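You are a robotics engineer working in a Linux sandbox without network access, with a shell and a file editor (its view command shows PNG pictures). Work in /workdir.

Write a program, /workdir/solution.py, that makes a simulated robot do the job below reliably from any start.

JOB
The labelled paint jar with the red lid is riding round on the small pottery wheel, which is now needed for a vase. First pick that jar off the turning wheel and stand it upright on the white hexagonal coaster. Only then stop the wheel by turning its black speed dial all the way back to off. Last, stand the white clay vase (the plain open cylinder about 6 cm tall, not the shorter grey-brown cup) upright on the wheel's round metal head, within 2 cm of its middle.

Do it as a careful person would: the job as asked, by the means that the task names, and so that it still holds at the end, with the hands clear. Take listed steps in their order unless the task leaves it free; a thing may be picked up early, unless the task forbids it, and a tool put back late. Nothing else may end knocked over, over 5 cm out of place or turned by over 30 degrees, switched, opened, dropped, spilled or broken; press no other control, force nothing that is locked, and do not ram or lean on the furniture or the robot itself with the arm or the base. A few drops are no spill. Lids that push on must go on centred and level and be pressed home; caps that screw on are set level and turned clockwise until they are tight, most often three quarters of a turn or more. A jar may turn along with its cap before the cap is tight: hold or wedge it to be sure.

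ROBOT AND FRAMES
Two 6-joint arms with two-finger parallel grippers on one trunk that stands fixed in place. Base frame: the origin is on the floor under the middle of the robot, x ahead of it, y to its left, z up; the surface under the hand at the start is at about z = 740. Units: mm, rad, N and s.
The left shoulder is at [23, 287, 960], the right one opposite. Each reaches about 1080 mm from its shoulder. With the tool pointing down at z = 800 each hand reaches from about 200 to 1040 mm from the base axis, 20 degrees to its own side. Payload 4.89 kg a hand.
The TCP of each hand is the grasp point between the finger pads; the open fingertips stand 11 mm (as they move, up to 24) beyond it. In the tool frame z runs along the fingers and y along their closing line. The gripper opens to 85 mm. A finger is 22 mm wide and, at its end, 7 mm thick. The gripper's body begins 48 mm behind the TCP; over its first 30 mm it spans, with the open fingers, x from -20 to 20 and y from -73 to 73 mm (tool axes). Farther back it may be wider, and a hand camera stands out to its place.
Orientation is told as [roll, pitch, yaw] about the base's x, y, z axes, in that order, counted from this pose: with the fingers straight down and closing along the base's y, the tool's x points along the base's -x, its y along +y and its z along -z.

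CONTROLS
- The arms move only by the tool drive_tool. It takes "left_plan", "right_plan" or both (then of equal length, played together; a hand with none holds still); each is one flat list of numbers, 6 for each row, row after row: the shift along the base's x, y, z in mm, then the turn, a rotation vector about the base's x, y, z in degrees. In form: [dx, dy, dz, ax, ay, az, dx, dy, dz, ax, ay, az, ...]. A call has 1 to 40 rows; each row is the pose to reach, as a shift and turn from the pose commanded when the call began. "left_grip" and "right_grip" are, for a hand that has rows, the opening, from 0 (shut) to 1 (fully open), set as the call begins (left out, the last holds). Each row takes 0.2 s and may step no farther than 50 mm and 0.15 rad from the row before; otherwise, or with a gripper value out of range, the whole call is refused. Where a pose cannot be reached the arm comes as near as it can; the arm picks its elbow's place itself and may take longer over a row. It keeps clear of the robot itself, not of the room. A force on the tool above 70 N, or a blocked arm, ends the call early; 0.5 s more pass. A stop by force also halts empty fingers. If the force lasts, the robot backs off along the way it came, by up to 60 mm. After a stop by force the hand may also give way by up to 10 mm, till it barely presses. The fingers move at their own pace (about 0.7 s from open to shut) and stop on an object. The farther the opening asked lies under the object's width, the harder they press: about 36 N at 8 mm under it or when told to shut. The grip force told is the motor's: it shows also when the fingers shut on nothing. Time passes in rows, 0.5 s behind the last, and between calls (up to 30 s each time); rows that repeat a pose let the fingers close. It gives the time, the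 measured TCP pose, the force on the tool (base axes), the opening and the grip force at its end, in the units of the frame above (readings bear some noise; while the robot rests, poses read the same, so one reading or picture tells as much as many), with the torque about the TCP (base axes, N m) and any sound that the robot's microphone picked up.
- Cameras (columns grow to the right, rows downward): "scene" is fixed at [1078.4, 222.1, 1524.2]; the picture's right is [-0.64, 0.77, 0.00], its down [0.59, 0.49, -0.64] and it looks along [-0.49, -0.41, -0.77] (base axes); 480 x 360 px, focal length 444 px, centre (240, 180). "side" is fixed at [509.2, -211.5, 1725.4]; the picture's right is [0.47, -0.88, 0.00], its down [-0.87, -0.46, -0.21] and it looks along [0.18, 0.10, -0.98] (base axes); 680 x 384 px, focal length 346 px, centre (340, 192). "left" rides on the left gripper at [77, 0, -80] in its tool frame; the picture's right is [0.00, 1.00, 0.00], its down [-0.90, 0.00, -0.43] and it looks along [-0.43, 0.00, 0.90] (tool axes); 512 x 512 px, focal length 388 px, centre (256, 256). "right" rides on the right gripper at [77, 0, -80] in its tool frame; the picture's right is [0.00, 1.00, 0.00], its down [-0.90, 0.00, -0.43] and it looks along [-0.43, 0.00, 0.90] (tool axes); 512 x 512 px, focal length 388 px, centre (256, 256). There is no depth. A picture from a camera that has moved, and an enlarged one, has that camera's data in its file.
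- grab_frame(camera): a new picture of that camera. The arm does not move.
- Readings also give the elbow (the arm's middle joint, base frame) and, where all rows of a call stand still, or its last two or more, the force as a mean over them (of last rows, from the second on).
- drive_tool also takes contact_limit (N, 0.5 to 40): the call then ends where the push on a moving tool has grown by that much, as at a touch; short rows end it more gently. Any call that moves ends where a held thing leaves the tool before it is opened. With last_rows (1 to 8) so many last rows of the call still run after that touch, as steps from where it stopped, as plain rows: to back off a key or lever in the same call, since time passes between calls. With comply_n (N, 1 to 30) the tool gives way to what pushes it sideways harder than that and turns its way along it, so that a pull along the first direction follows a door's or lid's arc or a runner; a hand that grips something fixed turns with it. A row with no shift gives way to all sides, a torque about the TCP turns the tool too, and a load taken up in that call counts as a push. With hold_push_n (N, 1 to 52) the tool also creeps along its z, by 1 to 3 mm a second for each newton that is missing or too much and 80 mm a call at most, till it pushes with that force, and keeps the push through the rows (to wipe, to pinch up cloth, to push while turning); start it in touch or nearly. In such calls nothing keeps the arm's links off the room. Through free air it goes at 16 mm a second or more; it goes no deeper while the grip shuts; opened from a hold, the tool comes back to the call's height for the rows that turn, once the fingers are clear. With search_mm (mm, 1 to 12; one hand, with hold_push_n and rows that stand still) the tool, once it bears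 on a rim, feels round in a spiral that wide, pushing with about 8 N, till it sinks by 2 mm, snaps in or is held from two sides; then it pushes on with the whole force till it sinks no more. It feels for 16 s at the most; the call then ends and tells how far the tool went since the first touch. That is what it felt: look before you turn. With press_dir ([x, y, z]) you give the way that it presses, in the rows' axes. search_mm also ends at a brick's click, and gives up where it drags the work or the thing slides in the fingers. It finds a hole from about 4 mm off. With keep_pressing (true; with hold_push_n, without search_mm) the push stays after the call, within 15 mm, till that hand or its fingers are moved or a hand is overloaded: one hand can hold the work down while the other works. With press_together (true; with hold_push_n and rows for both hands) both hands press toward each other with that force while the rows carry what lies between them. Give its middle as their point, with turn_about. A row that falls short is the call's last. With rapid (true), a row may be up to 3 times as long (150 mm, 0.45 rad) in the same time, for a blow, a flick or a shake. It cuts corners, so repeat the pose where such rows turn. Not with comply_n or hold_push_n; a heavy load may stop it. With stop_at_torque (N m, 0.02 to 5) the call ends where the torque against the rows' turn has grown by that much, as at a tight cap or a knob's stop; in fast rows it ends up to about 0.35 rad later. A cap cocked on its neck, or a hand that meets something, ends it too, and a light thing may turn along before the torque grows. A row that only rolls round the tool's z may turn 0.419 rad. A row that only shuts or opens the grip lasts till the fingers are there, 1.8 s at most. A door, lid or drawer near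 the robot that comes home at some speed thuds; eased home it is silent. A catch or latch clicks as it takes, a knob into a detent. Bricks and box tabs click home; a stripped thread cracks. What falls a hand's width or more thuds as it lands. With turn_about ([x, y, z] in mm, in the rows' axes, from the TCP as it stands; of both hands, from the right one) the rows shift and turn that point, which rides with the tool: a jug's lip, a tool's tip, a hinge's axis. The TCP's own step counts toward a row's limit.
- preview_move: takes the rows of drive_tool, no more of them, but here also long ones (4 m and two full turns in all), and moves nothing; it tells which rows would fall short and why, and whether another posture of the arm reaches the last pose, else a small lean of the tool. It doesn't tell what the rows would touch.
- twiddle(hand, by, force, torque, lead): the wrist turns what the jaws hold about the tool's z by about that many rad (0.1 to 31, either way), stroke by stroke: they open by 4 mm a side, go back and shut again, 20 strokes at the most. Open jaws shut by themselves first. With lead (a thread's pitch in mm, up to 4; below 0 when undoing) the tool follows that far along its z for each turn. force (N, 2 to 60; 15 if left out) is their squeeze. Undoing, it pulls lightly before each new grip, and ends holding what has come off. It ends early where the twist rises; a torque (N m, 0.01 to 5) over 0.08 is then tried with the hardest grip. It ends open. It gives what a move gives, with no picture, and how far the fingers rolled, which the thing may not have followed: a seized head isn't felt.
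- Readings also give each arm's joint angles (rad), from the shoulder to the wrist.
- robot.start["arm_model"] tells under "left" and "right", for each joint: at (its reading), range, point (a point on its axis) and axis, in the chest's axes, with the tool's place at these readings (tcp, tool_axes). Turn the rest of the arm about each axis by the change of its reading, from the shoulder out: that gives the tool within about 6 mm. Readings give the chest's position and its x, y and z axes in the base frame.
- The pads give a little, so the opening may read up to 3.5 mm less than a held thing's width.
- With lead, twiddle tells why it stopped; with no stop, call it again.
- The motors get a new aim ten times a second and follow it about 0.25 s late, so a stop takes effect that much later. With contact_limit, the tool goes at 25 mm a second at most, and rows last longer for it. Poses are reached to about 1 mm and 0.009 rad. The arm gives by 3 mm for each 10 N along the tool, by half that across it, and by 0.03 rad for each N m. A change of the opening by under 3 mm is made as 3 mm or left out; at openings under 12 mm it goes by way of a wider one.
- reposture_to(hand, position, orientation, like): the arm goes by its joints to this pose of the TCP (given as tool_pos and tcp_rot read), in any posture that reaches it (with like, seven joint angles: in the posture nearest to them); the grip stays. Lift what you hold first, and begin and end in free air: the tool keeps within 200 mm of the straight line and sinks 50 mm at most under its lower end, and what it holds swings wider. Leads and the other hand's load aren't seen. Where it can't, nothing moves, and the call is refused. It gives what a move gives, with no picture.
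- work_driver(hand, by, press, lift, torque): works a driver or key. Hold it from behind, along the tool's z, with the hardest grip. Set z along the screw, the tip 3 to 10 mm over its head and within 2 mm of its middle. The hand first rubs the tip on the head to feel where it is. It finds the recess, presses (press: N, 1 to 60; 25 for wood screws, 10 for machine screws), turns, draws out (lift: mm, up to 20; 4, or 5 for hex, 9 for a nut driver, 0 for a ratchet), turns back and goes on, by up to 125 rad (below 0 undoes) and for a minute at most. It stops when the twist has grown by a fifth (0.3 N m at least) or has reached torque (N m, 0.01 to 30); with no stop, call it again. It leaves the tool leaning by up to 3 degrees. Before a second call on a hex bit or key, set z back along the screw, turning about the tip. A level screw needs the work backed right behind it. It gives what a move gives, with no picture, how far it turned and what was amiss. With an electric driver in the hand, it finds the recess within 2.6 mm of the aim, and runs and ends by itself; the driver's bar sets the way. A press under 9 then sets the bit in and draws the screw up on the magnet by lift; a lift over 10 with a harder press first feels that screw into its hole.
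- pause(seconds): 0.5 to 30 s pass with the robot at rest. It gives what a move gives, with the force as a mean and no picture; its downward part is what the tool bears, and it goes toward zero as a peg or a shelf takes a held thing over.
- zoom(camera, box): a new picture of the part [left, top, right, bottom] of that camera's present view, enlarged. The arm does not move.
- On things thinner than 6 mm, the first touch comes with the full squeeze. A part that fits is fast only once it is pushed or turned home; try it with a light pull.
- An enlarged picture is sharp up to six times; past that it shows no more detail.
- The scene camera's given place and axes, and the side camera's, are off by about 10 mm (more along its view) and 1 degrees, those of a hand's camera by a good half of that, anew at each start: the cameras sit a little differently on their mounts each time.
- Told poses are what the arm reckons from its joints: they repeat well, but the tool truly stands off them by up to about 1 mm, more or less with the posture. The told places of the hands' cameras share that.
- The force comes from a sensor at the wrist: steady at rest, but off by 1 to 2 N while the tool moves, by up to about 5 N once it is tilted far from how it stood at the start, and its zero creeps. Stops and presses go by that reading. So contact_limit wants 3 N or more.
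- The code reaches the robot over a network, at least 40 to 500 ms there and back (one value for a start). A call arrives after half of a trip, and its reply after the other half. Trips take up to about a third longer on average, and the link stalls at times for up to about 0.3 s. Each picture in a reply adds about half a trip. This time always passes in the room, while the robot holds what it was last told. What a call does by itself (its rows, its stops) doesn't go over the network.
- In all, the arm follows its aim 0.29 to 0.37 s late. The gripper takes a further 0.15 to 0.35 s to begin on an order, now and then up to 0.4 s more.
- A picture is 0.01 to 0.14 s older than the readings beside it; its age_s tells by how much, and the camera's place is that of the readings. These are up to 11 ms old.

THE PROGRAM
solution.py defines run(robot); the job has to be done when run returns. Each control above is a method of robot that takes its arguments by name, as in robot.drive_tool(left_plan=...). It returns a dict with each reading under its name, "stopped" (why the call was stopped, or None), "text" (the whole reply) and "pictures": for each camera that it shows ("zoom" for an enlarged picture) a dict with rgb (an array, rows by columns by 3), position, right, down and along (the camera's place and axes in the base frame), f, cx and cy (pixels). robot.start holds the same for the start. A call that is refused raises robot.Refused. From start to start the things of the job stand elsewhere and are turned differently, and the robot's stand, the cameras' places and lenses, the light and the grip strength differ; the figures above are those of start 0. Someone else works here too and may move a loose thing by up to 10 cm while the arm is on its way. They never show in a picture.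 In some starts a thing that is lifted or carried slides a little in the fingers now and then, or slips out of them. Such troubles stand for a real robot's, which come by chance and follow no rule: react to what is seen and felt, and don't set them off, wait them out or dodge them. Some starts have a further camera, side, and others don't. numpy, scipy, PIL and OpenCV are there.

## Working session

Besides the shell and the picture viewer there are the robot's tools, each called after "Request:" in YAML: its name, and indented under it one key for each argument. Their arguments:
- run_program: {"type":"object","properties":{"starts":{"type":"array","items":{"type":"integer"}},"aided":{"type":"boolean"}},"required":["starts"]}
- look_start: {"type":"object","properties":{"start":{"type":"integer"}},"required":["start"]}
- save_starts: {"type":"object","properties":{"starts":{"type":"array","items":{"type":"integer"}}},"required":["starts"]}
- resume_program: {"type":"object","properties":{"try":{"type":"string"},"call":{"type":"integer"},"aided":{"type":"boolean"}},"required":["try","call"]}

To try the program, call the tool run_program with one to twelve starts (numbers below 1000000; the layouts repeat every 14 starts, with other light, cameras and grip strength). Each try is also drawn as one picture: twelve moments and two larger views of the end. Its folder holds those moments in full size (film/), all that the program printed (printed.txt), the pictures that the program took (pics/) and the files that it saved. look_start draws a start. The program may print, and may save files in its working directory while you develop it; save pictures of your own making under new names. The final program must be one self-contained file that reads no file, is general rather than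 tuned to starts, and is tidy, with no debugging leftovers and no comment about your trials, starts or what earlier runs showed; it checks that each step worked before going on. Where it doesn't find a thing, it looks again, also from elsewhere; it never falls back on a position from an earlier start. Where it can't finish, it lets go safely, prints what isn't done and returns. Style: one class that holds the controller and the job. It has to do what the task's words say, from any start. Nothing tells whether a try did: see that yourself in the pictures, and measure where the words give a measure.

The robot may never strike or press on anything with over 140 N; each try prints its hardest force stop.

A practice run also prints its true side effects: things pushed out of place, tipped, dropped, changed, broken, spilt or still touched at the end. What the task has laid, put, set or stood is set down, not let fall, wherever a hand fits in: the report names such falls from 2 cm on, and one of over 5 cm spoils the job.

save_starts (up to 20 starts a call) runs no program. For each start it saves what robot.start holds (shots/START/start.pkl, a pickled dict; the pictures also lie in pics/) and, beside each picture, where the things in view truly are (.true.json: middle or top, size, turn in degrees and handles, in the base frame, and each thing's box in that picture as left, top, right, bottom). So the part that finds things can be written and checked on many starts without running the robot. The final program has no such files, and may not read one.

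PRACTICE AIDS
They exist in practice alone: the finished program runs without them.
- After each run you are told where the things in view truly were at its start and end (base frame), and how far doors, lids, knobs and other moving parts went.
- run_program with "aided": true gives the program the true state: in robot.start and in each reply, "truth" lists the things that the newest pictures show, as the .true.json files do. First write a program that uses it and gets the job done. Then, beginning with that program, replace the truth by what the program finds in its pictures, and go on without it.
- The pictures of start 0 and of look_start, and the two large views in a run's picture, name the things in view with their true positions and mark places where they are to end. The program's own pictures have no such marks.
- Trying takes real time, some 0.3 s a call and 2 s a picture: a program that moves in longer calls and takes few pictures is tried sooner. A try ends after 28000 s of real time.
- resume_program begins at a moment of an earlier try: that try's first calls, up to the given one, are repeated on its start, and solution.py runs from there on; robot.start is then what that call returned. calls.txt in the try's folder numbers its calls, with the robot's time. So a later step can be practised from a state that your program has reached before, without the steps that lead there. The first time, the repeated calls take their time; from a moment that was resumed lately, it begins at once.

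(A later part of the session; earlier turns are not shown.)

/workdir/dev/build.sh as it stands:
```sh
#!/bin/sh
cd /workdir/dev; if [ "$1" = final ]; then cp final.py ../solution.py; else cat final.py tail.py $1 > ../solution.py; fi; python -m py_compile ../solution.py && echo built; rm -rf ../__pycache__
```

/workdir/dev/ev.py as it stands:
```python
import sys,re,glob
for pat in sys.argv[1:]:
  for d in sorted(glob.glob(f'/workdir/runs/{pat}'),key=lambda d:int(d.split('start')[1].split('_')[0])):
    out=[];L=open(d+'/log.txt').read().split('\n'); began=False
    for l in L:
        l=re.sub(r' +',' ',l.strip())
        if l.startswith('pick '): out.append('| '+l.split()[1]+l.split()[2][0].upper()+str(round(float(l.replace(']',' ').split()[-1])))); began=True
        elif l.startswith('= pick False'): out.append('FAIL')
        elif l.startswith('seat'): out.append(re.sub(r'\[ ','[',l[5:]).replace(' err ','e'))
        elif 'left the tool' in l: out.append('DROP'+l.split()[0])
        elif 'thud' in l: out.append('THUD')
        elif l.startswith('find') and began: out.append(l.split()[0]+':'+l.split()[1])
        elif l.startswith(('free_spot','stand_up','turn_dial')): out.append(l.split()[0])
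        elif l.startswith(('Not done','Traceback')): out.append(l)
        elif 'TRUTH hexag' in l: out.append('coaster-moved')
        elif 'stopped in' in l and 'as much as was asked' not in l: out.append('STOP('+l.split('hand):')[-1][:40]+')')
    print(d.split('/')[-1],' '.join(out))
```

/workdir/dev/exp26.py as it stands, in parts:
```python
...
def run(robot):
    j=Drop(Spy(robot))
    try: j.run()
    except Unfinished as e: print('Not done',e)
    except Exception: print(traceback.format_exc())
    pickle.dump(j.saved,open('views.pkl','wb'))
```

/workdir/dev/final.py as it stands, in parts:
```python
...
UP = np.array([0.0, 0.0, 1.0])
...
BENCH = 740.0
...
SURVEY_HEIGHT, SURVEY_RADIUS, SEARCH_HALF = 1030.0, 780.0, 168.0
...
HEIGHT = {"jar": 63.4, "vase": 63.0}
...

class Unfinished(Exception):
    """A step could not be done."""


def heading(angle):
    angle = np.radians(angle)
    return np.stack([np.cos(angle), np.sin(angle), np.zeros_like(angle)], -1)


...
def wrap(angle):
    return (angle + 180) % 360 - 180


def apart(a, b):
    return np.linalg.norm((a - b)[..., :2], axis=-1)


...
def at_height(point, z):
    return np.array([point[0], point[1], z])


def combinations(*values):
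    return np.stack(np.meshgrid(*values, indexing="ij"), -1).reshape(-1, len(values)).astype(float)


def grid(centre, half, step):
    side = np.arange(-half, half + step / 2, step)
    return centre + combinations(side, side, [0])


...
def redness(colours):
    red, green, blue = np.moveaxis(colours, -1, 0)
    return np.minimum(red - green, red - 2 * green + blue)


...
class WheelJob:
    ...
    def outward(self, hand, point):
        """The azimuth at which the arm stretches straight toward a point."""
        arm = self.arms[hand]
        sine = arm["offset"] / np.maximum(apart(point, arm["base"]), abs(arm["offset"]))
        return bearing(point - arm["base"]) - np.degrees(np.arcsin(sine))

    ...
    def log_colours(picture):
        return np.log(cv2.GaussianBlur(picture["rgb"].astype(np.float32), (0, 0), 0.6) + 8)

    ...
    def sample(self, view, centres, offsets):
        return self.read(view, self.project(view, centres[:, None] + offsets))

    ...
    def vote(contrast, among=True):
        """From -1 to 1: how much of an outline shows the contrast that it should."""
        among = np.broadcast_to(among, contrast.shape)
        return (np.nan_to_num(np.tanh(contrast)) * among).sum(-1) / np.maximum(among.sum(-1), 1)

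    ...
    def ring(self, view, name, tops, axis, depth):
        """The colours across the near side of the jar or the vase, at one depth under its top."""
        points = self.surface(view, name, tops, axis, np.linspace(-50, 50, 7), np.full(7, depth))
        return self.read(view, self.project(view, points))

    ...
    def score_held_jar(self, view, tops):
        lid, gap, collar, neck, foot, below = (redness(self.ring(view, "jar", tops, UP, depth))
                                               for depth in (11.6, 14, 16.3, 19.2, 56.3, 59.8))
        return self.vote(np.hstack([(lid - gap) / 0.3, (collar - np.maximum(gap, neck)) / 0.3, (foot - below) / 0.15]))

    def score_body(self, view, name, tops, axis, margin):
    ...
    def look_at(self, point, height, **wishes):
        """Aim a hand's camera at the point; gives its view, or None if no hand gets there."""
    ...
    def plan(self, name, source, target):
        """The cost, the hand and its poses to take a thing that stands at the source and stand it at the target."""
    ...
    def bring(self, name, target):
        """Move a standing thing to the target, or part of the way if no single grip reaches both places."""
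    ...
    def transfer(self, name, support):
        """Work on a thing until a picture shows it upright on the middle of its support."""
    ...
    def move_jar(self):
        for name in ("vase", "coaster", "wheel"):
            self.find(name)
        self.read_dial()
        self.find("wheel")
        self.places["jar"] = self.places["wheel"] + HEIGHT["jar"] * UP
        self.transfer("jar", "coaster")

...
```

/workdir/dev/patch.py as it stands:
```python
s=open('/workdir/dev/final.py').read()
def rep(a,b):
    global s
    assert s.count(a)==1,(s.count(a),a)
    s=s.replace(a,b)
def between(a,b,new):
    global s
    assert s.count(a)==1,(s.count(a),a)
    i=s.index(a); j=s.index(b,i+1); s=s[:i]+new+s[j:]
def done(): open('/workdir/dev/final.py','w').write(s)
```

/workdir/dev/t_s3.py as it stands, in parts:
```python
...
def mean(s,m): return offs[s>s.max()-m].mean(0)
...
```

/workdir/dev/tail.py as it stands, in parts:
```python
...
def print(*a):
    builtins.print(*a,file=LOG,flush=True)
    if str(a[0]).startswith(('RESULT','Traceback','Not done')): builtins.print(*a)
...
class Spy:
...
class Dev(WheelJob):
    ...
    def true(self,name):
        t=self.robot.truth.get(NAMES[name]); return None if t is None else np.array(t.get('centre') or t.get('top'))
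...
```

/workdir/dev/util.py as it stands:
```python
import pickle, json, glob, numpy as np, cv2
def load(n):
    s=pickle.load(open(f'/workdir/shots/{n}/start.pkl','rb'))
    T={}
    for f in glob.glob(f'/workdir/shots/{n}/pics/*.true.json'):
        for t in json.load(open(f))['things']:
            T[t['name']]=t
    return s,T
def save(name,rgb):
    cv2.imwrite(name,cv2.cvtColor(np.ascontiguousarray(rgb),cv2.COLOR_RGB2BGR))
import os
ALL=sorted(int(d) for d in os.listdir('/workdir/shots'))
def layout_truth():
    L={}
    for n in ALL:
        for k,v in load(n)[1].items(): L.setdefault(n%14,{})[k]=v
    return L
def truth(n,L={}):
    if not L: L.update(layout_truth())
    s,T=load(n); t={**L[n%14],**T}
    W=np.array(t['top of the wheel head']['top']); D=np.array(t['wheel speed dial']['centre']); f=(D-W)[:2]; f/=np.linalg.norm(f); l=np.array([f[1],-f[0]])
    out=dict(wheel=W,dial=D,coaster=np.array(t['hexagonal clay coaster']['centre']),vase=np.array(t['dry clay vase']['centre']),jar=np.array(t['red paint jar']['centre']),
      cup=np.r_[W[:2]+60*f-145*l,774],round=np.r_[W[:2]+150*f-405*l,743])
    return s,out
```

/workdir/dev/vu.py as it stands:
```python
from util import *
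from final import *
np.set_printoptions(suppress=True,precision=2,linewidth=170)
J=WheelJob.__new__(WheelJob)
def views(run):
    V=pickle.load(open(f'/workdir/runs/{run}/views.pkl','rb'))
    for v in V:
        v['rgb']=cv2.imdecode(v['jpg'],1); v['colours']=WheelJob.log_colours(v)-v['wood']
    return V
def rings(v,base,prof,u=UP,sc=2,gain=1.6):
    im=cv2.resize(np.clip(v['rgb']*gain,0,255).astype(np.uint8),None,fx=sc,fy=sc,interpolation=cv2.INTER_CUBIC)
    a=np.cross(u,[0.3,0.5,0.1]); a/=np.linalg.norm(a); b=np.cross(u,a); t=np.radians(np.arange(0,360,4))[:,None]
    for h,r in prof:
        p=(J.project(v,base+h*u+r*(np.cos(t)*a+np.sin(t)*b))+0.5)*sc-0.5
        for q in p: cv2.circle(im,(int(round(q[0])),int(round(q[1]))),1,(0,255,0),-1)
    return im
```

Request:
run_program:
  starts: [63,64,65,66,67,68,69]
  aided: true

```text
start 63: the program ran to its end; ended at 294 s after 104 calls; force stops 0; side effects: none; picture: runs/031_start63/film.png
truly, at the start (base frame, mm): red paint jar middle [978.0, -69.0, 872.0], turned 82.0 degrees; hexagonal clay coaster middle [723.0, 256.0, 743.0], turned 64.0 degrees; wheel speed dial middle [902.0, -11.0, 794.0], turned to 60.0 degrees (shut 0.0, open 120.0); dry clay vase middle [900.0, 405.0, 771.0], turned -169.0 degrees; round clay coaster middle [583.0, -266.0, 743.0], turned -135.0 degrees; unpainted clay star middle [723.0, -264.0, 752.0], turned -135.0 degrees; lump of soft clay middle [498.0, -379.0, 766.0]; damp clay bowl middle [772.0, -206.0, 762.0], turned -135.0 degrees; ware board middle [742.0, -170.0, 744.0], turned -135.0 degrees; canvas board middle [513.0, -400.0, 746.0], turned -135.0 degrees; clay roller middle [555.0, -442.0, 765.0], turned -135.0 degrees; damp clay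 tile middle [762.0, -90.0, 752.0], turned -135.0 degrees; damp clay cup middle [831.0, -145.0, 774.0], turned -135.0 degrees; water bowl middle [714.0, -453.0, 768.0], turned -135.0 degrees; water jug middle [856.0, -368.0, 812.0], turned 115.0 degrees; water sprayer trigger middle [944.0, -286.0, 920.0], turned to -0.0 degrees (shut 0.0, open 20.0)
truly, at the end (base frame, mm): red paint jar middle [720.0, 256.0, 777.0], turned 149.0 degrees; hexagonal clay coaster middle [723.0, 256.0, 743.0], turned 64.0 degrees; wheel speed dial middle [902.0, -11.0, 794.0], turned to 0.0 degrees (shut 0.0, open 120.0); dry clay vase middle [975.0, -84.0, 873.0], turned 161.0 degrees; top of the wheel head top [976.0, -85.0, 842.0], turned -2.0 degrees; lump of soft clay middle [498.0, -379.0, 766.0]; clay roller middle [555.0, -442.0, 765.0], turned -135.0 degrees; canvas board middle [513.0, -400.0, 746.0], turned -135.0 degrees; pink sponge middle [484.0, -647.0, 756.0]; care card middle [569.0, -583.0, 740.0], its own corners [[499.0, -560.0, 740.0], [582.0, -656.0, 740.0], [640.0, -606.0, 740.0], [556.0, -511.0, 740.0]], 100% lying open; emery cloth middle [383.0, -665.0, 743.0], its own corners [[366.0, -612.0, 755.0], [284.0, -631.0, 744.0], [456.0, -757.0, 745.0], [465.0, -700.0, 740.0]], 100% lying open; sanding sponge middle [258.0, -651.0, 753.0]; wooden modelling spatula middle [635.0, -518.0, 742.0], turned -45.0 degrees; rubber stamp middle [566.0, -714.0, 777.0], turned -125.0 degrees; art brush middle [775.0, -624.0, 866.0], turned -117.0 degrees; round clay coaster middle [583.0, -266.0, 743.0], turned -135.0 degrees
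truly, parts that move: wheel speed dial turns from 0 (shut) to 120 (open) degrees: 60 at the start, -0 to 60 on the way, 0 at the end; water sprayer trigger turns from 0 (shut) to 20 (open) degrees: -0 at the start, -0 to -0 on the way, -0 at the end; kitchen scale tare button slides from 0 (shut) to 2 (open) mm: -0 at the start, -0 to -0 on the way, -0 at the end; wheel head turns from 0 (shut) to 180 (open) degrees: 11559.5 at the start, 11559.5 to 80413.1 on the way, 80413.1 at the end

start 64: the program ran to its end; ended at 218 s after 79 calls; force stops 0; side effects: none; picture: runs/031_start64/film.png
truly, at the start (base frame, mm): red paint jar middle [991.0, -86.0, 872.0], turned -5.0 degrees; hexagonal clay coaster middle [681.0, 84.0, 743.0], turned -57.0 degrees; wheel speed dial middle [902.0, -11.0, 794.0], turned to 60.0 degrees (shut 0.0, open 120.0); dry clay vase middle [847.0, 362.0, 771.0], turned -58.0 degrees; top of the wheel head top [976.0, -85.0, 842.0], turned 5.0 degrees; round clay coaster middle [583.0, -266.0, 743.0], turned -135.0 degrees; lump of soft clay middle [498.0, -379.0, 766.0]; unpainted clay star middle [723.0, -264.0, 752.0], turned -135.0 degrees; damp clay bowl middle [772.0, -206.0, 762.0], turned -135.0 degrees; canvas board middle [513.0, -400.0, 746.0], turned -135.0 degrees; clay roller middle [555.0, -442.0, 765.0], turned -135.0 degrees; ware board middle [742.0, -170.0, 744.0], turned -135.0 degrees; water sprayer trigger middle [944.0, -286.0, 920.0], turned to -0.0 degrees (shut 0.0, open 20.0); damp clay tile middle [762.0, -90.0, 752.0], turned -135.0 degrees; damp clay cup middle [831.0, -145.0, 774.0], turned -135.0 degrees
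truly, at the end (base frame, mm): red paint jar middle [677.0, 82.0, 777.0], turned -71.0 degrees; hexagonal clay coaster middle [681.0, 84.0, 743.0], turned -57.0 degrees; wheel speed dial middle [902.0, -11.0, 794.0], turned to 0.0 degrees (shut 0.0, open 120.0); dry clay vase middle [975.0, -86.0, 873.0], turned -90.0 degrees; top of the wheel head top [976.0, -85.0, 842.0], turned -175.0 degrees; lump of soft clay middle [498.0, -379.0, 766.0]; clay roller middle [555.0, -442.0, 765.0], turned -135.0 degrees; canvas board middle [513.0, -400.0, 746.0], turned -135.0 degrees; pink sponge middle [484.0, -647.0, 756.0]; care card middle [569.0, -583.0, 740.0], its own corners [[499.0, -560.0, 740.0], [582.0, -656.0, 740.0], [640.0, -606.0, 740.0], [556.0, -511.0, 740.0]], 100% lying open; emery cloth middle [383.0, -665.0, 743.0], its own corners [[366.0, -612.0, 755.0], [284.0, -631.0, 744.0], [456.0, -757.0, 745.0], [465.0, -700.0, 740.0]], 100% lying open; sanding sponge middle [258.0, -651.0, 753.0]; wooden modelling spatula middle [635.0, -518.0, 742.0], turned -45.0 degrees; rubber stamp middle [566.0, -714.0, 777.0], turned -125.0 degrees; art brush middle [775.0, -624.0, 866.0], turned -117.0 degrees; round clay coaster middle [583.0, -266.0, 743.0], turned -135.0 degrees
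truly, parts that move: wheel speed dial turns from 0 (shut) to 120 (open) degrees: 60 at the start, -0 to 60 on the way, 0 at the end; water sprayer trigger turns from 0 (shut) to 20 (open) degrees: -0 at the start, -0 to -0 on the way, -0 at the end; kitchen scale tare button slides from 0 (shut) to 2 (open) mm: -0 at the start, -0 to -0 on the way, -0 at the end; wheel head turns from 0 (shut) to 180 (open) degrees: 9813.5 at the start, 9813.5 to 57200.3 on the way, 57200.1 at the end; top drawer slides from 0 (shut) to 304 (open) mm: 0 at the start, 0 to 0 on the way, 0 at the end

start 65: the program ran to its end; ended at 229 s after 79 calls; force stops 0; side effects: none; picture: runs/031_start65/film.png
truly, at the start (base frame, mm): red paint jar middle [1012.0, -34.0, 872.0], turned 89.0 degrees; hexagonal clay coaster middle [581.0, -72.0, 743.0], turned 53.0 degrees; wheel speed dial middle [937.0, 25.0, 794.0], turned to 60.0 degrees (shut 0.0, open 120.0); dry clay vase middle [1019.0, 385.0, 771.0], turned -16.0 degrees; top of the wheel head top [1011.0, -49.0, 842.0], turned 99.0 degrees; round clay coaster middle [619.0, -230.0, 743.0], turned -135.0 degrees; unpainted clay star middle [758.0, -229.0, 752.0], turned -135.0 degrees; lump of soft clay middle [533.0, -343.0, 766.0]; damp clay bowl middle [808.0, -171.0, 762.0], turned -135.0 degrees; clay roller middle [591.0, -406.0, 765.0], turned -135.0 degrees; ware board middle [778.0, -134.0, 744.0], turned -135.0 degrees; canvas board middle [548.0, -364.0, 746.0], turned -135.0 degrees; water bowl middle [750.0, -417.0, 768.0], turned -135.0 degrees; water jug middle [891.0, -332.0, 812.0], turned 115.0 degrees; water sprayer trigger middle [979.0, -250.0, 920.0], turned to -0.0 degrees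 (shut 0.0, open 20.0); damp clay tile middle [798.0, -55.0, 752.0], turned -135.0 degrees
truly, at the end (base frame, mm): red paint jar middle [577.0, -74.0, 777.0], turned -25.0 degrees; hexagonal clay coaster middle [581.0, -72.0, 743.0], turned 53.0 degrees; wheel speed dial middle [937.0, 25.0, 794.0], turned to 0.0 degrees (shut 0.0, open 120.0); dry clay vase middle [1010.0, -48.0, 873.0], turned -46.0 degrees; top of the wheel head top [1011.0, -49.0, 842.0], turned -67.0 degrees; lump of soft clay middle [533.0, -343.0, 766.0]; pink sponge middle [520.0, -612.0, 756.0]; clay roller middle [591.0, -406.0, 765.0], turned -135.0 degrees; emery cloth middle [418.0, -630.0, 743.0], its own corners [[402.0, -576.0, 755.0], [319.0, -596.0, 744.0], [492.0, -722.0, 745.0], [501.0, -665.0, 740.0]], 100% lying open; sanding sponge middle [294.0, -615.0, 753.0]; canvas board middle [548.0, -364.0, 746.0], turned -135.0 degrees; care card middle [605.0, -548.0, 740.0], its own corners [[534.0, -525.0, 740.0], [618.0, -621.0, 740.0], [675.0, -571.0, 740.0], [592.0, -475.0, 740.0]], 100% lying open; rubber stamp middle [601.0, -679.0, 777.0], turned -125.0 degrees; clay chiminea middle [283.0, -728.0, 792.0], turned -151.0 degrees; wooden modelling spatula middle [670.0, -482.0, 742.0], turned -45.0 degrees
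truly, parts that move: wheel speed dial turns from 0 (shut) to 120 (open) degrees: 60 at the start, -0 to 60 on the way, 0 at the end; water sprayer trigger turns from 0 (shut) to 20 (open) degrees: -0 at the start, -0 to -0 on the way, -0 at the end; wheel head turns from 0 (shut) to 180 (open) degrees: 12193.1 at the start, 12193.1 to 60188.5 on the way, 60188.5 at the end; kitchen scale tare button slides from 0 (shut) to 2 (open) mm: -0 at the start, -0 to -0 on the way, -0 at the end; heat dial turns from 0 (shut) to 120 (open) degrees: 0 at the start, 0 to 0 on the way, 0 at the end; power knob turns from 0 (shut) to 70 (open) degrees: 0 at the start, 0 to 0 on the way, 0 at the end; dryer door turns from 0 (shut) to 115 (open) degrees: 0 at the start, 0 to 0 on the way, 0 at the end

start 66: the program ran to its end; ended at 218 s after 80 calls; force stops 0; side effects: none; picture: runs/031_start66/film.png
truly, at the start (base frame, mm): red paint jar middle [989.0, -76.0, 872.0], turned 35.0 degrees; hexagonal clay coaster middle [637.0, -9.0, 743.0], turned 115.0 degrees; wheel speed dial middle [902.0, -10.0, 794.0], turned to 60.0 degrees (shut 0.0, open 120.0); dry clay vase middle [784.0, 63.0, 771.0], turned 11.0 degrees; top of the wheel head top [976.0, -85.0, 842.0], turned 45.0 degrees; round clay coaster middle [583.0, -265.0, 743.0], turned -135.0 degrees; unpainted clay star middle [723.0, -264.0, 752.0], turned -135.0 degrees; damp clay bowl middle [772.0, -206.0, 762.0], turned -135.0 degrees; water sprayer trigger middle [944.0, -286.0, 920.0], turned to -0.0 degrees (shut 0.0, open 20.0); lump of soft clay middle [498.0, -378.0, 766.0]; ware board middle [742.0, -170.0, 744.0], turned -135.0 degrees; clay roller middle [555.0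, -442.0, 765.0], turned -135.0 degrees; water jug middle [856.0, -368.0, 812.0], turned 115.0 degrees; canvas board middle [513.0, -399.0, 746.0], turned -135.0 degrees; damp clay cup middle [831.0, -144.0, 774.0], turned -135.0 degrees; damp clay tile middle [762.0, -90.0, 752.0], turned -135.0 degrees
truly, at the end (base frame, mm): red paint jar middle [634.0, -10.0, 777.0], turned -57.0 degrees; hexagonal clay coaster middle [637.0, -9.0, 743.0], turned 115.0 degrees; wheel speed dial middle [901.0, -10.0, 794.0], turned to 0.0 degrees (shut 0.0, open 120.0); dry clay vase middle [978.0, -83.0, 873.0], turned 19.0 degrees; top of the wheel head top [976.0, -85.0, 842.0], turned -38.0 degrees; lump of soft clay middle [498.0, -378.0, 766.0]; clay roller middle [555.0, -442.0, 765.0], turned -135.0 degrees; canvas board middle [513.0, -399.0, 746.0], turned -135.0 degrees; pink sponge middle [484.0, -647.0, 756.0]; care card middle [569.0, -583.0, 740.0], its own corners [[499.0, -560.0, 740.0], [582.0, -656.0, 740.0], [640.0, -606.0, 740.0], [556.0, -510.0, 740.0]], 100% lying open; emery cloth middle [383.0, -665.0, 743.0], its own corners [[366.0, -612.0, 755.0], [284.0, -631.0, 744.0], [456.0, -757.0, 745.0], [466.0, -700.0, 740.0]], 100% lying open; sanding sponge middle [258.0, -651.0, 753.0]; wooden modelling spatula middle [635.0, -517.0, 742.0], turned -45.0 degrees; rubber stamp middle [566.0, -714.0, 777.0], turned -125.0 degrees; art brush middle [775.0, -624.0, 866.0], turned -117.0 degrees; round clay coaster middle [583.0, -265.0, 743.0], turned -135.0 degrees
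truly, parts that move: wheel speed dial turns from 0 (shut) to 120 (open) degrees: 60 at the start, -0 to 60.4 on the way, 0 at the end; water sprayer trigger turns from 0 (shut) to 20 (open) degrees: -0 at the start, -0 to -0 on the way, -0 at the end; wheel head turns from 0 (shut) to 180 (open) degrees: 5878.7 at the start, 5878.7 to 55537.1 on the way, 55536.9 at the end; kitchen scale tare button slides from 0 (shut) to 2 (open) mm: -0 at the start, -0 to -0 on the way, -0 at the end; top drawer slides from 0 (shut) to 304 (open) mm: 0 at the start, 0 to 0 on the way, 0 at the end

start 67: the program ran to its end; ended at 216 s after 80 calls; force stops 0; side effects: none; picture: runs/031_start67/film.png
truly, at the start (base frame, mm): red paint jar middle [987.0, -74.0, 872.0], turned 46.0 degrees; hexagonal clay coaster middle [508.0, -68.0, 743.0], turned -90.0 degrees; wheel speed dial middle [902.0, -10.0, 794.0], turned to 60.0 degrees (shut 0.0, open 120.0); dry clay vase middle [617.0, 164.0, 771.0], turned 90.0 degrees; top of the wheel head top [976.0, -85.0, 842.0], turned 56.0 degrees; water bowl middle [714.0, -452.0, 768.0], turned -135.0 degrees; clay roller middle [555.0, -442.0, 765.0], turned -135.0 degrees; unpainted clay star middle [723.0, -264.0, 752.0], turned -135.0 degrees; water jug middle [856.0, -368.0, 812.0], turned 115.0 degrees; lump of soft clay middle [498.0, -378.0, 766.0]; round clay coaster middle [583.0, -265.0, 743.0], turned -135.0 degrees; canvas board middle [513.0, -399.0, 746.0], turned -135.0 degrees; wooden modelling spatula middle [635.0, -517.0, 742.0], turned -45.0 degrees; water sprayer trigger middle [944.0, -286.0, 920.0], turned to -0.0 degrees (shut 0.0, open 20.0); art brush middle [805.0, -606.0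, 864.0], turned -40.0 degrees; art brush middle [802.0, -619.0, 866.0], turned -37.0 degrees
truly, at the end (base frame, mm): red paint jar middle [504.0, -69.0, 777.0], turned 0.0 degrees; hexagonal clay coaster middle [508.0, -68.0, 743.0], turned -90.0 degrees; wheel speed dial middle [902.0, -10.0, 794.0], turned to 0.0 degrees (shut 0.0, open 120.0); dry clay vase middle [976.0, -84.0, 873.0], turned 66.0 degrees; top of the wheel head top [976.0, -85.0, 842.0], turned -31.0 degrees; lump of soft clay middle [498.0, -378.0, 766.0]; clay roller middle [555.0, -442.0, 765.0], turned -135.0 degrees; canvas board middle [513.0, -399.0, 746.0], turned -135.0 degrees; pink sponge middle [484.0, -647.0, 756.0]; care card middle [569.0, -583.0, 740.0], its own corners [[499.0, -560.0, 740.0], [582.0, -656.0, 740.0], [640.0, -606.0, 740.0], [556.0, -510.0, 740.0]], 100% lying open; emery cloth middle [383.0, -665.0, 743.0], its own corners [[366.0, -612.0, 755.0], [284.0, -631.0, 744.0], [456.0, -757.0, 745.0], [466.0, -700.0, 740.0]], 100% lying open; sanding sponge middle [258.0, -651.0, 753.0]; wooden modelling spatula middle [635.0, -517.0, 742.0], turned -45.0 degrees; rubber stamp middle [566.0, -714.0, 777.0], turned -125.0 degrees; art brush middle [775.0, -624.0, 866.0], turned -117.0 degrees; round clay coaster middle [583.0, -265.0, 743.0], turned -135.0 degrees
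truly, parts that move: wheel speed dial turns from 0 (shut) to 120 (open) degrees: 60 at the start, -0 to 60.4 on the way, 0 at the end; water sprayer trigger turns from 0 (shut) to 20 (open) degrees: -0 at the start, -0 to -0 on the way, -0 at the end; wheel head turns from 0 (shut) to 180 (open) degrees: 10853.9 at the start, 10853.9 to 55544.4 on the way, 55544.4 at the end; kitchen scale tare button slides from 0 (shut) to 2 (open) mm: -0 at the start, -0 to -0 on the way, -0 at the end; top drawer slides from 0 (shut) to 304 (open) mm: 0 at the start, 0 to 0 on the way, 0 at the end

start 68: the program ran to its end; ended at 209 s after 79 calls; force stops 0; side effects: none; picture: runs/031_start68/film.png
truly, at the start (base frame, mm): red paint jar middle [988.0, -74.0, 872.0], turned 42.0 degrees; hexagonal clay coaster middle [668.0, 124.0, 743.0], turned 154.0 degrees; wheel speed dial middle [902.0, -10.0, 794.0], turned to 60.0 degrees (shut 0.0, open 120.0); dry clay vase middle [886.0, 214.0, 771.0], turned 98.0 degrees; top of the wheel head top [976.0, -85.0, 842.0], turned 52.0 degrees; round clay coaster middle [583.0, -265.0, 743.0], turned -135.0 degrees; unpainted clay star middle [723.0, -264.0, 752.0], turned -135.0 degrees; damp clay bowl middle [772.0, -206.0, 762.0], turned -135.0 degrees; lump of soft clay middle [498.0, -378.0, 766.0]; ware board middle [742.0, -170.0, 744.0], turned -135.0 degrees; clay roller middle [555.0, -442.0, 765.0], turned -135.0 degrees; canvas board middle [513.0, -399.0, 746.0], turned -135.0 degrees; water sprayer trigger middle [944.0, -286.0, 920.0], turned to -0.0 degrees (shut 0.0, open 20.0); damp clay tile middle [762.0, -90.0, 752.0], turned -135.0 degrees; water bowl middle [714.0, -452.0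, 768.0], turned -135.0 degrees; water jug middle [856.0, -368.0, 812.0], turned 115.0 degrees
truly, at the end (base frame, mm): red paint jar middle [667.0, 123.0, 777.0], turned -91.0 degrees; hexagonal clay coaster middle [668.0, 124.0, 743.0], turned 154.0 degrees; wheel speed dial middle [902.0, -10.0, 794.0], turned to 0.0 degrees (shut 0.0, open 120.0); dry clay vase middle [976.0, -85.0, 873.0], turned 76.0 degrees; top of the wheel head top [976.0, -85.0, 842.0], turned -95.0 degrees; lump of soft clay middle [498.0, -378.0, 766.0]; clay roller middle [555.0, -442.0, 765.0], turned -135.0 degrees; canvas board middle [513.0, -399.0, 746.0], turned -135.0 degrees; pink sponge middle [484.0, -647.0, 756.0]; care card middle [569.0, -583.0, 740.0], its own corners [[499.0, -560.0, 740.0], [582.0, -656.0, 740.0], [640.0, -606.0, 740.0], [556.0, -510.0, 740.0]], 100% lying open; emery cloth middle [383.0, -665.0, 743.0], its own corners [[366.0, -612.0, 755.0], [284.0, -631.0, 744.0], [456.0, -757.0, 745.0], [466.0, -700.0, 740.0]], 100% lying open; sanding sponge middle [258.0, -651.0, 753.0]; wooden modelling spatula middle [635.0, -517.0, 742.0], turned -45.0 degrees; rubber stamp middle [566.0, -714.0, 777.0], turned -125.0 degrees; art brush middle [775.0, -624.0, 866.0], turned -117.0 degrees; round clay coaster middle [583.0, -265.0, 743.0], turned -135.0 degrees
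truly, parts that move: wheel speed dial turns from 0 (shut) to 120 (open) degrees: 60 at the start, -0 to 60 on the way, 0 at the end; water sprayer trigger turns from 0 (shut) to 20 (open) degrees: -0 at the start, -0 to -0 on the way, -0 at the end; kitchen scale tare button slides from 0 (shut) to 2 (open) mm: -0 at the start, -0 to -0 on the way, -0 at the end; wheel head turns from 0 (shut) to 180 (open) degrees: 10972.7 at the start, 10972.7 to 55479.8 on the way, 55479.8 at the end; heat dial turns from 0 (shut) to 120 (open) degrees: 0 at the start, 0 to 0 on the way, 0 at the end; power knob turns from 0 (shut) to 70 (open) degrees: 0 at the start, 0 to 0 on the way, 0 at the end

start 69: the program ran to its end; ended at 272 s after 99 calls; force stops 0; side effects: none; picture: runs/031_start69/film.png
truly, at the start (base frame, mm): red paint jar middle [1059.0, -94.0, 872.0], turned -37.0 degrees; hexagonal clay coaster middle [796.0, 164.0, 743.0], turned -31.0 degrees; wheel speed dial middle [972.0, -10.0, 794.0], turned to 60.0 degrees (shut 0.0, open 120.0); dry clay vase middle [970.0, 272.0, 771.0], turned 11.0 degrees; top of the wheel head top [1047.0, -85.0, 842.0], turned -27.0 degrees; round clay coaster middle [654.0, -265.0, 743.0], turned -135.0 degrees; lump of soft clay middle [569.0, -378.0, 766.0]; canvas board middle [583.0, -399.0, 746.0], turned -135.0 degrees; unpainted clay star middle [794.0, -264.0, 752.0], turned -135.0 degrees; ware board middle [813.0, -170.0, 744.0], turned -135.0 degrees; damp clay tile middle [833.0, -90.0, 752.0], turned -135.0 degrees; clay roller middle [626.0, -442.0, 765.0], turned -135.0 degrees; damp clay bowl middle [843.0, -206.0, 762.0], turned -135.0 degrees; damp clay cup middle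 [902.0, -144.0, 774.0], turned -135.0 degrees
truly, at the end (base frame, mm): red paint jar middle [792.0, 162.0, 777.0], turned -109.0 degrees; hexagonal clay coaster middle [796.0, 164.0, 743.0], turned -31.0 degrees; wheel speed dial middle [972.0, -10.0, 794.0], turned to 0.0 degrees (shut 0.0, open 120.0); dry clay vase middle [1046.0, -84.0, 873.0], turned -9.0 degrees; top of the wheel head top [1047.0, -85.0, 842.0], turned 164.0 degrees; lump of soft clay middle [569.0, -378.0, 766.0]; clay roller middle [626.0, -442.0, 765.0], turned -135.0 degrees; canvas board middle [583.0, -399.0, 746.0], turned -135.0 degrees; sanding sponge middle [329.0, -651.0, 753.0]; emery cloth middle [453.0, -665.0, 743.0], its own corners [[437.0, -611.0, 755.0], [355.0, -631.0, 744.0], [527.0, -757.0, 745.0], [536.0, -700.0, 740.0]], 100% lying open; pink sponge middle [555.0, -647.0, 756.0]; care card middle [640.0, -583.0, 740.0], its own corners [[570.0, -560.0, 740.0], [653.0, -656.0, 740.0], [710.0, -606.0, 740.0], [627.0, -510.0, 740.0]], 100% lying open; clay chiminea middle [318.0, -764.0, 792.0], turned -151.0 degrees
truly, parts that move: wheel speed dial turns from 0 (shut) to 120 (open) degrees: 60 at the start, -0 to 60 on the way, 0 at the end; kitchen scale tare button slides from 0 (shut) to 2 (open) mm: -0 at the start, -0 to -0 on the way, -0 at the end; wheel head turns from 0 (shut) to 180 (open) degrees: 9086.3 at the start, 9086.3 to 53578.9 on the way, 53578.9 at the end; water sprayer trigger turns from 0 (shut) to 20 (open) degrees: -0 at the start, -0 to -0 on the way, -0 at the end; power knob turns from 0 (shut) to 70 (open) degrees: 0 at the start, 0 to 0 on the way, 0 at the end; heat dial turns from 0 (shut) to 120 (open) degrees: 0 at the start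, 0 to 0 on the way, 0 at the end
```

```bash
cd /workdir; python dev/rec.py '031_*'; python dev/ev.py '031_*'
```

```text
== 031_start63
pick FAIL pick set[720 256 781 37 40 ] pick FAIL pick set[974 -83 883 -26 45 ]
== 031_start64
pick set[680 83 781 29 40 ] pick set[974 -85 883 -26 45 ]
== 031_start65
pick set[580 -71 781 21 40 ] pick set[1010 -48 883 -24 50 ]
== 031_start66
pick set[636 -9 781 24 40 ] pick set[976 -85 883 12 22]
== 031_start67
pick set[507 -66 781 24 40 ] pick set[975 -84 883 12 25 ]
== 031_start68
pick set[668 124 781 32 40 ] pick set[976 -84 883 -26 45 ]
== 031_start69
pick set[795 165 781 30 42] pick set[848 29 781 -17 7] pick set[1045 -84 883 16 45 ]
031_start63 | jarR40 [10.3 1. ]e[1.8 -0.4] FAIL | jarR40 [2. 27.5]e[0.7 -1.1] turn_dial | vaseL45 FAIL | vaseL45
031_start64 | jarR40 [-2. 26.6]e[1.5 -1.2] turn_dial | vaseL45
031_start65 | jarR40 [6.8 29.1]e[3. -0.7] turn_dial | vaseL50
031_start66 | jarR40 [1.2 29.6]e[2.2 -0.6] turn_dial | vaseR22
031_start67 | jarR40 [11. 27.5]e[3.4 -0.4] turn_dial | vaseR25
031_start68 | jarR40 [-6. 28.5]e[0.3 -0.8] turn_dial | vaseL45
031_start69 | jarR42 [-6.5 27.5]e[1.2 -2. ] turn_dial free_spot | vaseL8 | vaseR45
```

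```bash
cd /workdir/dev; cat > t_s4.py <<'E'
from vu import *
import glob,os
D=[]
for d in sorted(glob.glob('/workdir/runs/0[123]*')):
    if not os.path.exists(d+'/views.pkl') or int(d.split('/')[-1][:3])<18: continue
    try: V=pickle.load(open(d+'/views.pkl','rb'))
    except Exception as e: continue
    for v in V:
        if v.get('held')!='jar' or 'red paint jar' not in v['truth'] or v['pose'] is None: continue
        T=v['truth']['red paint jar']
        v['rgb']=cv2.imdecode(v['jpg'],1); v['colours']=WheelJob.log_colours(v)-v['wood']
        pose=v['pose']; t=np.array(T['centre'])+[0,0,33.4]
        axes=np.array([heading(pose[3]),UP]); tr=axes@(t-pose[:3])
        if abs(tr[0])>35 or T['tilt']>2: continue
        D.append((v,axes,tr))
offs=combinations(np.arange(-30,31,1.0),29+np.arange(-42,9,0.5))
def est(v,axes,tr,fd,w,m):
    o=offs[np.abs(offs-tr).max(1)<16]; tops=v['pose'][:3]+o@axes
    lid,gap,collar,neck,foot,below=(redness(J.ring(v,'jar',tops,UP,d)) for d in (11.6,14,16.3,19.2,56.3+fd,59.8+fd))
    s=J.vote(np.hstack([(lid-gap)/.3,(collar-np.maximum(gap,neck))/.3,(foot-below)/.15]))+w*J.score_body(v,'jar',tops,UP,m)
    return o[s>s.max()-.02].mean(0)-tr,s.max()
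T=np.array([d[2] for d in D]); norm=T[:,1]>20
for fd in (0,0.5,1,1.5):
  for w,m in ((.5,.8),):
    R=[est(*d,fd,w,m) for d in D]; E=np.array([r[0] for r in R])
    print(fd,w,m,'normal',E[norm].mean(0),E[norm].std(0),np.abs(E[norm]).max(0),'lid',E[~norm].mean(0),E[~norm].std(0),np.abs(E[~norm]).max(0),'slope',np.polyfit(T[norm,0],E[norm,0],1),np.mean([r[1] for r in R]))
E
python t_s4.py
```

```text
0 0.5 0.8 normal [ 1.77 -0.91] [0.92 0.55] [4.42 2.  ] lid [0.07 0.4 ] [1.07 0.75] [2.19 2.05] slope [0.   1.77] 1.296172859993848
0.5 0.5 0.8 normal [ 2.37 -0.87] [1.05 0.57] [5.44 2.  ] lid [0.57 0.21] [1.14 0.68] [2.63 1.8 ] slope [0.01 2.38] 1.30554193860967
1 0.5 0.8 normal [ 3.04 -0.83] [1.16 0.56] [6.52 1.91] lid [1.14 0.07] [1.27 0.72] [3.71 1.8 ] slope [0.01 3.05] 1.3108958903292334
1.5 0.5 0.8 normal [ 3.55 -0.79] [1.18 0.58] [7.9 1.9] lid [ 1.77 -0.11] [1.34 0.73] [5.11 1.59] slope [0.   3.55] 1.3137304587134182
```

```bash
cd /workdir/dev; sed -i 's/for fd in (0,0.5,1,1.5)/for fd in (-0.5,-0.8,-1.2)/; s/((.5,.8),)/((.5,.8),(.3,.8))/' t_s4.py; python t_s4.py
```

```text
-0.5 0.5 0.8 normal [ 1.36 -0.96] [0.98 0.55] [4.02 2.17] lid [-0.22  0.45] [1.07 0.74] [2.32 2.05] slope [0.   1.36] 1.283956623033159
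-0.5 0.3 0.8 normal [ 1.29 -0.91] [0.88 0.56] [3.4  2.12] lid [-0.4  0.6] [1.67 0.84] [6.15 2.25] slope [-0.01  1.29] 1.128491188651187
-0.8 0.5 0.8 normal [ 1.16 -0.95] [1.   0.55] [3.9  2.12] lid [-0.6  0.6] [1.11 0.83] [2.89 2.4 ] slope [-0.01  1.16] 1.2785710714522454
-0.8 0.3 0.8 normal [ 1.01 -0.92] [0.93 0.56] [2.87 2.12] lid [-0.93  0.83] [1.27 0.91] [3.62 2.4 ] slope [-0.02  1.01] 1.124483880594179
-1.2 0.5 0.8 normal [ 0.81 -0.96] [1.15 0.54] [3.9  2.12] lid [-0.95  0.75] [1.   0.79] [2.89 2.4 ] slope [-0.03  0.8 ] 1.2673587072721288
-1.2 0.3 0.8 normal [ 0.62 -0.94] [1.02 0.55] [2.58 2.2 ] lid [-1.3   0.98] [1.13 0.86] [3.62 2.4 ] slope [-0.03  0.61] 1.1156167650008983
```

```bash
cd /workdir/dev; cat > p12.py <<'E'
from patch import *
rep("(11.6, 14, 16.3, 19.2, 56.3, 59.8)","(11.6, 14, 16.3, 19.2, 55.5, 59)")
rep('''class Unfinished(Exception):
    """A step could not be done."""


''','')
import patch
patch.s=patch.s.replace("Unfinished","RuntimeError")
done()
E
python p12.py; sed -i 's/except Unfinished/except RuntimeError/' tail.py exp26.py; awk 'length>120' final.py; cat > exp31.py <<'E'

class Moved(Dev):
    def run(self):
        rng=np.random.default_rng(int(self.robot.start['left_tool_pos'][0]*10))
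        self.move_jar(); real=self.places['coaster'].copy()
        for k in range(N):
            view=self.look_at(real,SURVEY_HEIGHT)
            for _ in range(300):
                a=(k*360/N+rng.uniform(-20,20)+_*3); d=rng.uniform(*((70,100) if k%3 else (15,70))); fake=real+d*heading(a)
                pts=grid(at_height(fake,BENCH),45,4.0); pts=pts[apart(pts,real)>60]
                if not len(pts): break
                r,g,b=self.sample(view,pts,0)[:,0].T
                if ((np.abs(b-r)<0.15)|np.isnan(r)).mean()>0.95 and apart(fake,self.places['vase'])>110 and np.isfinite(self.plan('jar',self.places['jar'],fake+63.4*UP)[0]): break
            self.places['coaster']=fake
            self.bring('jar',fake+HEIGHT['jar']*UP); first=apart(self.true('jar'),self.true('coaster'))
            self.transfer('jar','coaster'); second=apart(self.true('jar'),self.true('coaster'))
            print('TRIAL',round(d),round(wrap(a-self.outward(self.hand,real))),round(first),round(second))
            if second>12: self.places['coaster']=real; self.transfer('jar','coaster')
        print('RESULT done')
N=9
def run(robot):
    j=Moved(Spy(robot))
    try: j.run()
    except Exception as e: print('RESULT',repr(e)); print(' '+traceback.format_exc())
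    pickle.dump(j.saved,open('views.pkl','wb'))
E
cd ..; sh dev/build.sh exp31.py
```

```text
built
```

Request:
run_program:
  starts: [64,62,56]
  aided: true

```text
start 64: the program ran to its end; ended at 681 s after 308 calls; force stops 0; side effects: none; picture: runs/032_start64/film.png
truly, at the start (base frame, mm): red paint jar middle [991.0, -86.0, 872.0], turned -5.0 degrees; hexagonal clay coaster middle [681.0, 84.0, 743.0], turned -57.0 degrees; wheel speed dial middle [902.0, -11.0, 794.0], turned to 60.0 degrees (shut 0.0, open 120.0); dry clay vase middle [847.0, 362.0, 771.0], turned -58.0 degrees; top of the wheel head top [976.0, -85.0, 842.0], turned 5.0 degrees; round clay coaster middle [583.0, -266.0, 743.0], turned -135.0 degrees; lump of soft clay middle [498.0, -379.0, 766.0]; unpainted clay star middle [723.0, -264.0, 752.0], turned -135.0 degrees; damp clay bowl middle [772.0, -206.0, 762.0], turned -135.0 degrees; canvas board middle [513.0, -400.0, 746.0], turned -135.0 degrees; clay roller middle [555.0, -442.0, 765.0], turned -135.0 degrees; ware board middle [742.0, -170.0, 744.0], turned -135.0 degrees; water sprayer trigger middle [944.0, -286.0, 920.0], turned to -0.0 degrees (shut 0.0, open 20.0); damp clay tile middle [762.0, -90.0, 752.0], turned -135.0 degrees; damp clay cup middle [831.0, -145.0, 774.0], turned -135.0 degrees
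truly, at the end (base frame, mm): red paint jar middle [678.0, 83.0, 777.0], turned -106.0 degrees; hexagonal clay coaster middle [681.0, 84.0, 743.0], turned -57.0 degrees; wheel speed dial middle [902.0, -11.0, 794.0], turned to 60.0 degrees (shut 0.0, open 120.0); dry clay vase middle [847.0, 362.0, 771.0], turned -58.0 degrees; top of the wheel head top [976.0, -85.0, 842.0], turned 171.0 degrees; red paint jar lid middle [678.0, 82.0, 804.0], turned -106.0 degrees; damp clay tile middle [762.0, -90.0, 752.0], turned -135.0 degrees; damp clay cup middle [831.0, -145.0, 774.0], turned -135.0 degrees; ware board middle [742.0, -170.0, 744.0], turned -135.0 degrees; kitchen scale tare button middle [968.0, 142.0, 759.0], slid to -0.0 (shut 0.0, open 2.0); wheel head middle [976.0, -85.0, 838.0], turned to 247985.9 degrees (shut 0.0, open 180.0); mini pottery wheel middle [955.0, -64.0, 787.0], turned -135.0 degrees; damp clay bowl middle [772.0, -206.0, 762.0], turned -135.0 degrees; unpainted clay star middle [723.0, -264.0, 752.0], turned -135.0 degrees; round clay coaster middle [583.0, -266.0, 743.0], turned -135.0 degrees; kitchen scale middle [1068.0, 120.0, 749.0], turned -135.0 degrees
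truly, parts that move: wheel speed dial turns from 0 (shut) to 120 (open) degrees: 60 at the start, 60 to 60 on the way, 60 at the end; water sprayer trigger turns from 0 (shut) to 20 (open) degrees: -0 at the start, -0 to -0 on the way, -0 at the end; kitchen scale tare button slides from 0 (shut) to 2 (open) mm: -0 at the start, -0 to -0 on the way, -0 at the end; wheel head turns from 0 (shut) to 180 (open) degrees: 9986.3 at the start, 9986.3 to 247986 on the way, 247986 at the end; top drawer slides from 0 (shut) to 304 (open) mm: 0 at the start, 0 to 0 on the way, 0 at the end
RESULT done

start 62: the program ran to its end; ended at 843 s after 401 calls; force stops 0; side effects: none; picture: runs/032_start62/film.png
truly, at the start (base frame, mm): red paint jar middle [685.0, 636.0, 872.0], turned 159.0 degrees; hexagonal clay coaster middle [377.0, 395.0, 743.0], turned -98.0 degrees; wheel speed dial middle [595.0, 630.0, 794.0], turned to 60.0 degrees (shut 0.0, open 120.0); dry clay vase middle [499.0, 606.0, 771.0], turned -168.0 degrees; top of the wheel head top [700.0, 630.0, 842.0], turned 169.0 degrees; lump of soft clay middle [570.0, 85.0, 766.0]; clay roller middle [655.0, 80.0, 765.0], turned -90.0 degrees; canvas board middle [595.0, 80.0, 746.0], turned -90.0 degrees; round clay coaster middle [550.0, 225.0, 743.0], turned -90.0 degrees; wooden modelling spatula middle [765.0, 83.0, 742.0], turned 0.0 degrees; care card middle [765.0, -10.0, 740.0], its own corners [[699.0, -43.0, 740.0], [826.0, -52.0, 740.0], [831.0, 23.0, 740.0], [704.0, 32.0, 740.0]], 100% lying open; water bowl middle [775.0, 185.0, 768.0], turned -90.0 degrees; pink sponge middle [750.0, -115.0, 756.0]; red paint jar lid middle [685.0, 636.0, 899.0], turned 159.0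 degrees; damp clay tile middle [553.0, 475.0, 752.0], turned -90.0 degrees; unpainted clay star middle [648.0, 324.0, 752.0], turned -90.0 degrees
truly, at the end (base frame, mm): red paint jar middle [376.0, 393.0, 777.0], turned 63.0 degrees; hexagonal clay coaster middle [377.0, 395.0, 743.0], turned -99.0 degrees; wheel speed dial middle [595.0, 630.0, 794.0], turned to 60.0 degrees (shut 0.0, open 120.0); dry clay vase middle [499.0, 606.0, 771.0], turned -168.0 degrees; top of the wheel head top [700.0, 630.0, 842.0], turned -90.0 degrees; red paint jar lid middle [376.0, 393.0, 804.0], turned 63.0 degrees; damp clay tile middle [553.0, 475.0, 752.0], turned -90.0 degrees; ware board middle [595.0, 405.0, 744.0], turned -90.0 degrees; round clay coaster middle [550.0, 225.0, 743.0], turned -90.0 degrees; damp clay bowl middle [642.0, 400.0, 762.0], turned -90.0 degrees; damp clay cup middle [640.0, 485.0, 774.0], turned -90.0 degrees; unpainted clay star middle [648.0, 324.0, 752.0], turned -90.0 degrees; clay stopper middle [611.0, -477.0, 748.0], turned -90.0 degrees; clay pinch bowl middle [617.0, -438.0, 751.0], turned -90.0 degrees; wheel head middle [700.0, 630.0, 838.0], turned to 306359.9 degrees (shut 0.0, open 180.0); clay ball middle [623.0, -564.0, 749.0], turned -90.0 degrees
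truly, parts that move: wheel speed dial turns from 0 (shut) to 120 (open) degrees: 60 at the start, 60 to 60 on the way, 60 at the end; wheel head turns from 0 (shut) to 180 (open) degrees: 5345.9 at the start, 5345.9 to 306360 on the way, 306360 at the end; kitchen scale tare button slides from 0 (shut) to 2 (open) mm: -0 at the start, -0 to -0 on the way, -0 at the end; water sprayer trigger turns from 0 (shut) to 20 (open) degrees: -0 at the start, -0 to -0 on the way, -0 at the end; heat dial turns from 0 (shut) to 120 (open) degrees: 0 at the start, 0 to 0 on the way, 0 at the end
RESULT done

start 56: the program ran to its end; ended at 576 s after 283 calls; force stops 0; side effects: none; picture: runs/032_start56/film.png
truly, at the start (base frame, mm): red paint jar middle [986.0, -143.0, 872.0], turned 53.0 degrees; hexagonal clay coaster middle [541.0, -193.0, 743.0], turned -72.0 degrees; wheel speed dial middle [902.0, -81.0, 794.0], turned to 60.0 degrees (shut 0.0, open 120.0); dry clay vase middle [713.0, -84.0, 771.0], turned -99.0 degrees; top of the wheel head top [976.0, -155.0, 842.0], turned 63.0 degrees; round clay coaster middle [584.0, -336.0, 743.0], turned -135.0 degrees; lump of soft clay middle [498.0, -449.0, 766.0]; clay roller middle [555.0, -513.0, 765.0], turned -135.0 degrees; unpainted clay star middle [723.0, -335.0, 752.0], turned -135.0 degrees; canvas board middle [513.0, -470.0, 746.0], turned -135.0 degrees; water bowl middle [714.0, -523.0, 768.0], turned -135.0 degrees; damp clay bowl middle [772.0, -277.0, 762.0], turned -135.0 degrees; ware board middle [743.0, -240.0, 744.0], turned -135.0 degrees; water jug middle [856.0, -438.0, 812.0], turned 115.0 degrees; wooden modelling spatula middle [635.0, -588.0, 742.0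], turned -45.0 degrees; water sprayer trigger middle [944.0, -356.0, 920.0], turned to -0.0 degrees (shut 0.0, open 20.0)
truly, at the end (base frame, mm): red paint jar middle [538.0, -194.0, 777.0], turned -156.0 degrees; hexagonal clay coaster middle [541.0, -193.0, 743.0], turned -72.0 degrees; wheel speed dial middle [902.0, -81.0, 794.0], turned to 60.0 degrees (shut 0.0, open 120.0); dry clay vase middle [713.0, -84.0, 771.0], turned -99.0 degrees; top of the wheel head top [976.0, -155.0, 842.0], turned 67.0 degrees; red paint jar lid middle [538.0, -194.0, 804.0], turned -156.0 degrees; round clay coaster middle [584.0, -336.0, 743.0], turned -135.0 degrees; ware board middle [743.0, -240.0, 744.0], turned -135.0 degrees; damp clay tile middle [763.0, -161.0, 752.0], turned -135.0 degrees; unpainted clay star middle [723.0, -335.0, 752.0], turned -135.0 degrees; damp clay bowl middle [772.0, -277.0, 762.0], turned -135.0 degrees; lump of soft clay middle [498.0, -449.0, 766.0]; damp clay cup middle [831.0, -215.0, 774.0], turned -135.0 degrees; canvas board middle [513.0, -470.0, 746.0], turned -135.0 degrees; clay roller middle [555.0, -513.0, 765.0], turned -135.0 degrees; water bowl middle [714.0, -523.0, 768.0], turned -135.0 degrees
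truly, parts that move: wheel speed dial turns from 0 (shut) to 120 (open) degrees: 60 at the start, 60 to 60 on the way, 60 at the end; water sprayer trigger turns from 0 (shut) to 20 (open) degrees: -0 at the start, -0 to -0 on the way, -0 at the end; wheel head turns from 0 (shut) to 180 (open) degrees: 6047.9 at the start, 6047.9 to 94913.9 on the way, 94913.9 at the end; kitchen scale tare button slides from 0 (shut) to 2 (open) mm: -0 at the start, -0 to -0 on the way, -0 at the end
RESULT done
```

```bash
cd /workdir; for d in runs/032*; do echo $d; grep -e TRIAL -e RESULT $d/log.txt | tr '\n' ';'; echo; done; python dev/rec.py '032*' | cut -c1-600
```

```text
runs/032_start56
TRIAL 28 3 5 5;TRIAL 75 33 72 1;TRIAL 80 61 78 3;TRIAL 23 125 4 4;TRIAL 72 143 6 6;TRIAL 89 -173 4 4;TRIAL 54 -111 5 5;TRIAL 72 -61 64 3;TRIAL 77 -31 69 3;RESULT done;
runs/032_start62
TRIAL 29 -31 29 1;TRIAL 92 19 46 8;TRIAL 77 43 7 1;TRIAL 57 112 0 0;TRIAL 89 136 1 1;TRIAL 96 160 95 1;TRIAL 42 -149 1 1;TRIAL 93 -81 93 1;TRIAL 95 -77 54 2;RESULT done;
runs/032_start64
TRIAL 37 -27 4 4;TRIAL 97 9 94 94;TRIAL 92 36 89 2;TRIAL 51 92 5 5;TRIAL 91 133 5 5;TRIAL 99 159 101 4;TRIAL 62 -164 4 4;TRIAL 80 -128 81 3;TRIAL 96 -73 95 3;RESULT done;
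== 032_start56
pick set[541 -192 781 10 40 ] pick set[566 -186 781 10 40 ] pick set[594 -141 781 14 40 ] pick set[540 -192 781 10 40 ] pick set[564 -116 781 17 40 ] pick set[540 -192 781 10 40 ] pick set[522 -177 781 12 40 ] pick set[475 -161 781 16 40 ] pick set[454 -219 781 -10 40 ] pick set[530 -246 781 4 40 ] pick set[585 -248 781 4 40 ] pick set[540 -192 781 10 40 ] pick set[611 -220 781 6 40 ] pick set[540 -192 781 10 40 ] RESULT done
== 032_start62
pick set[378 394 781 65 40 ] pick set[404 389 781 57 40 ] pick set[378 394 781 65 40 ] pick set[447 453 781 55 40 ] DROP#87 pick FAIL pick set[378 395 781 65 40 ] pick FAIL pick set[411 463 781 69 40 ] pick set[378 395 781 65 40 ] pick set[337 437 781 87 40 ] pick set[295 431 781 102 40 ] DROP#193 pick set[295 431 781 102 40 ] pick FAIL pick set[376 395 781 65 40 ] pick set[281 393 781 100 40 ] pick set[376 395 781 65 40 ] pick set[350 361 781 65 40 ] pick set[423 314 781 39 40 ] pick set[377 394 781 65 40 ] pick set[428 315 781 39 40 ] DROP#349 pick set[428 315 781 39 40 ] pick FAIL pick set[
== 032_start64
pick set[680 84 781 29 40 ] pick set[715 84 781 28 40 ] pick set[754 144 781 30 40 ] pick set[678 83 781 29 40 ] pick set[716 167 781 33 40 ] pick set[679 84 781 29 40 ] pick set[652 126 781 33 40 ] pick set[591 110 781 34 40 ] pick set[581 68 781 32 40 ] pick set[679 83 781 29 40 ] pick set[634 38 781 28 40 ] pick set[667 4 781 24 40 ] pick set[680 83 781 29 40 ] pick set[748 17 781 23 40 ] pick set[680 84 781 29 40 ] RESULT done
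```

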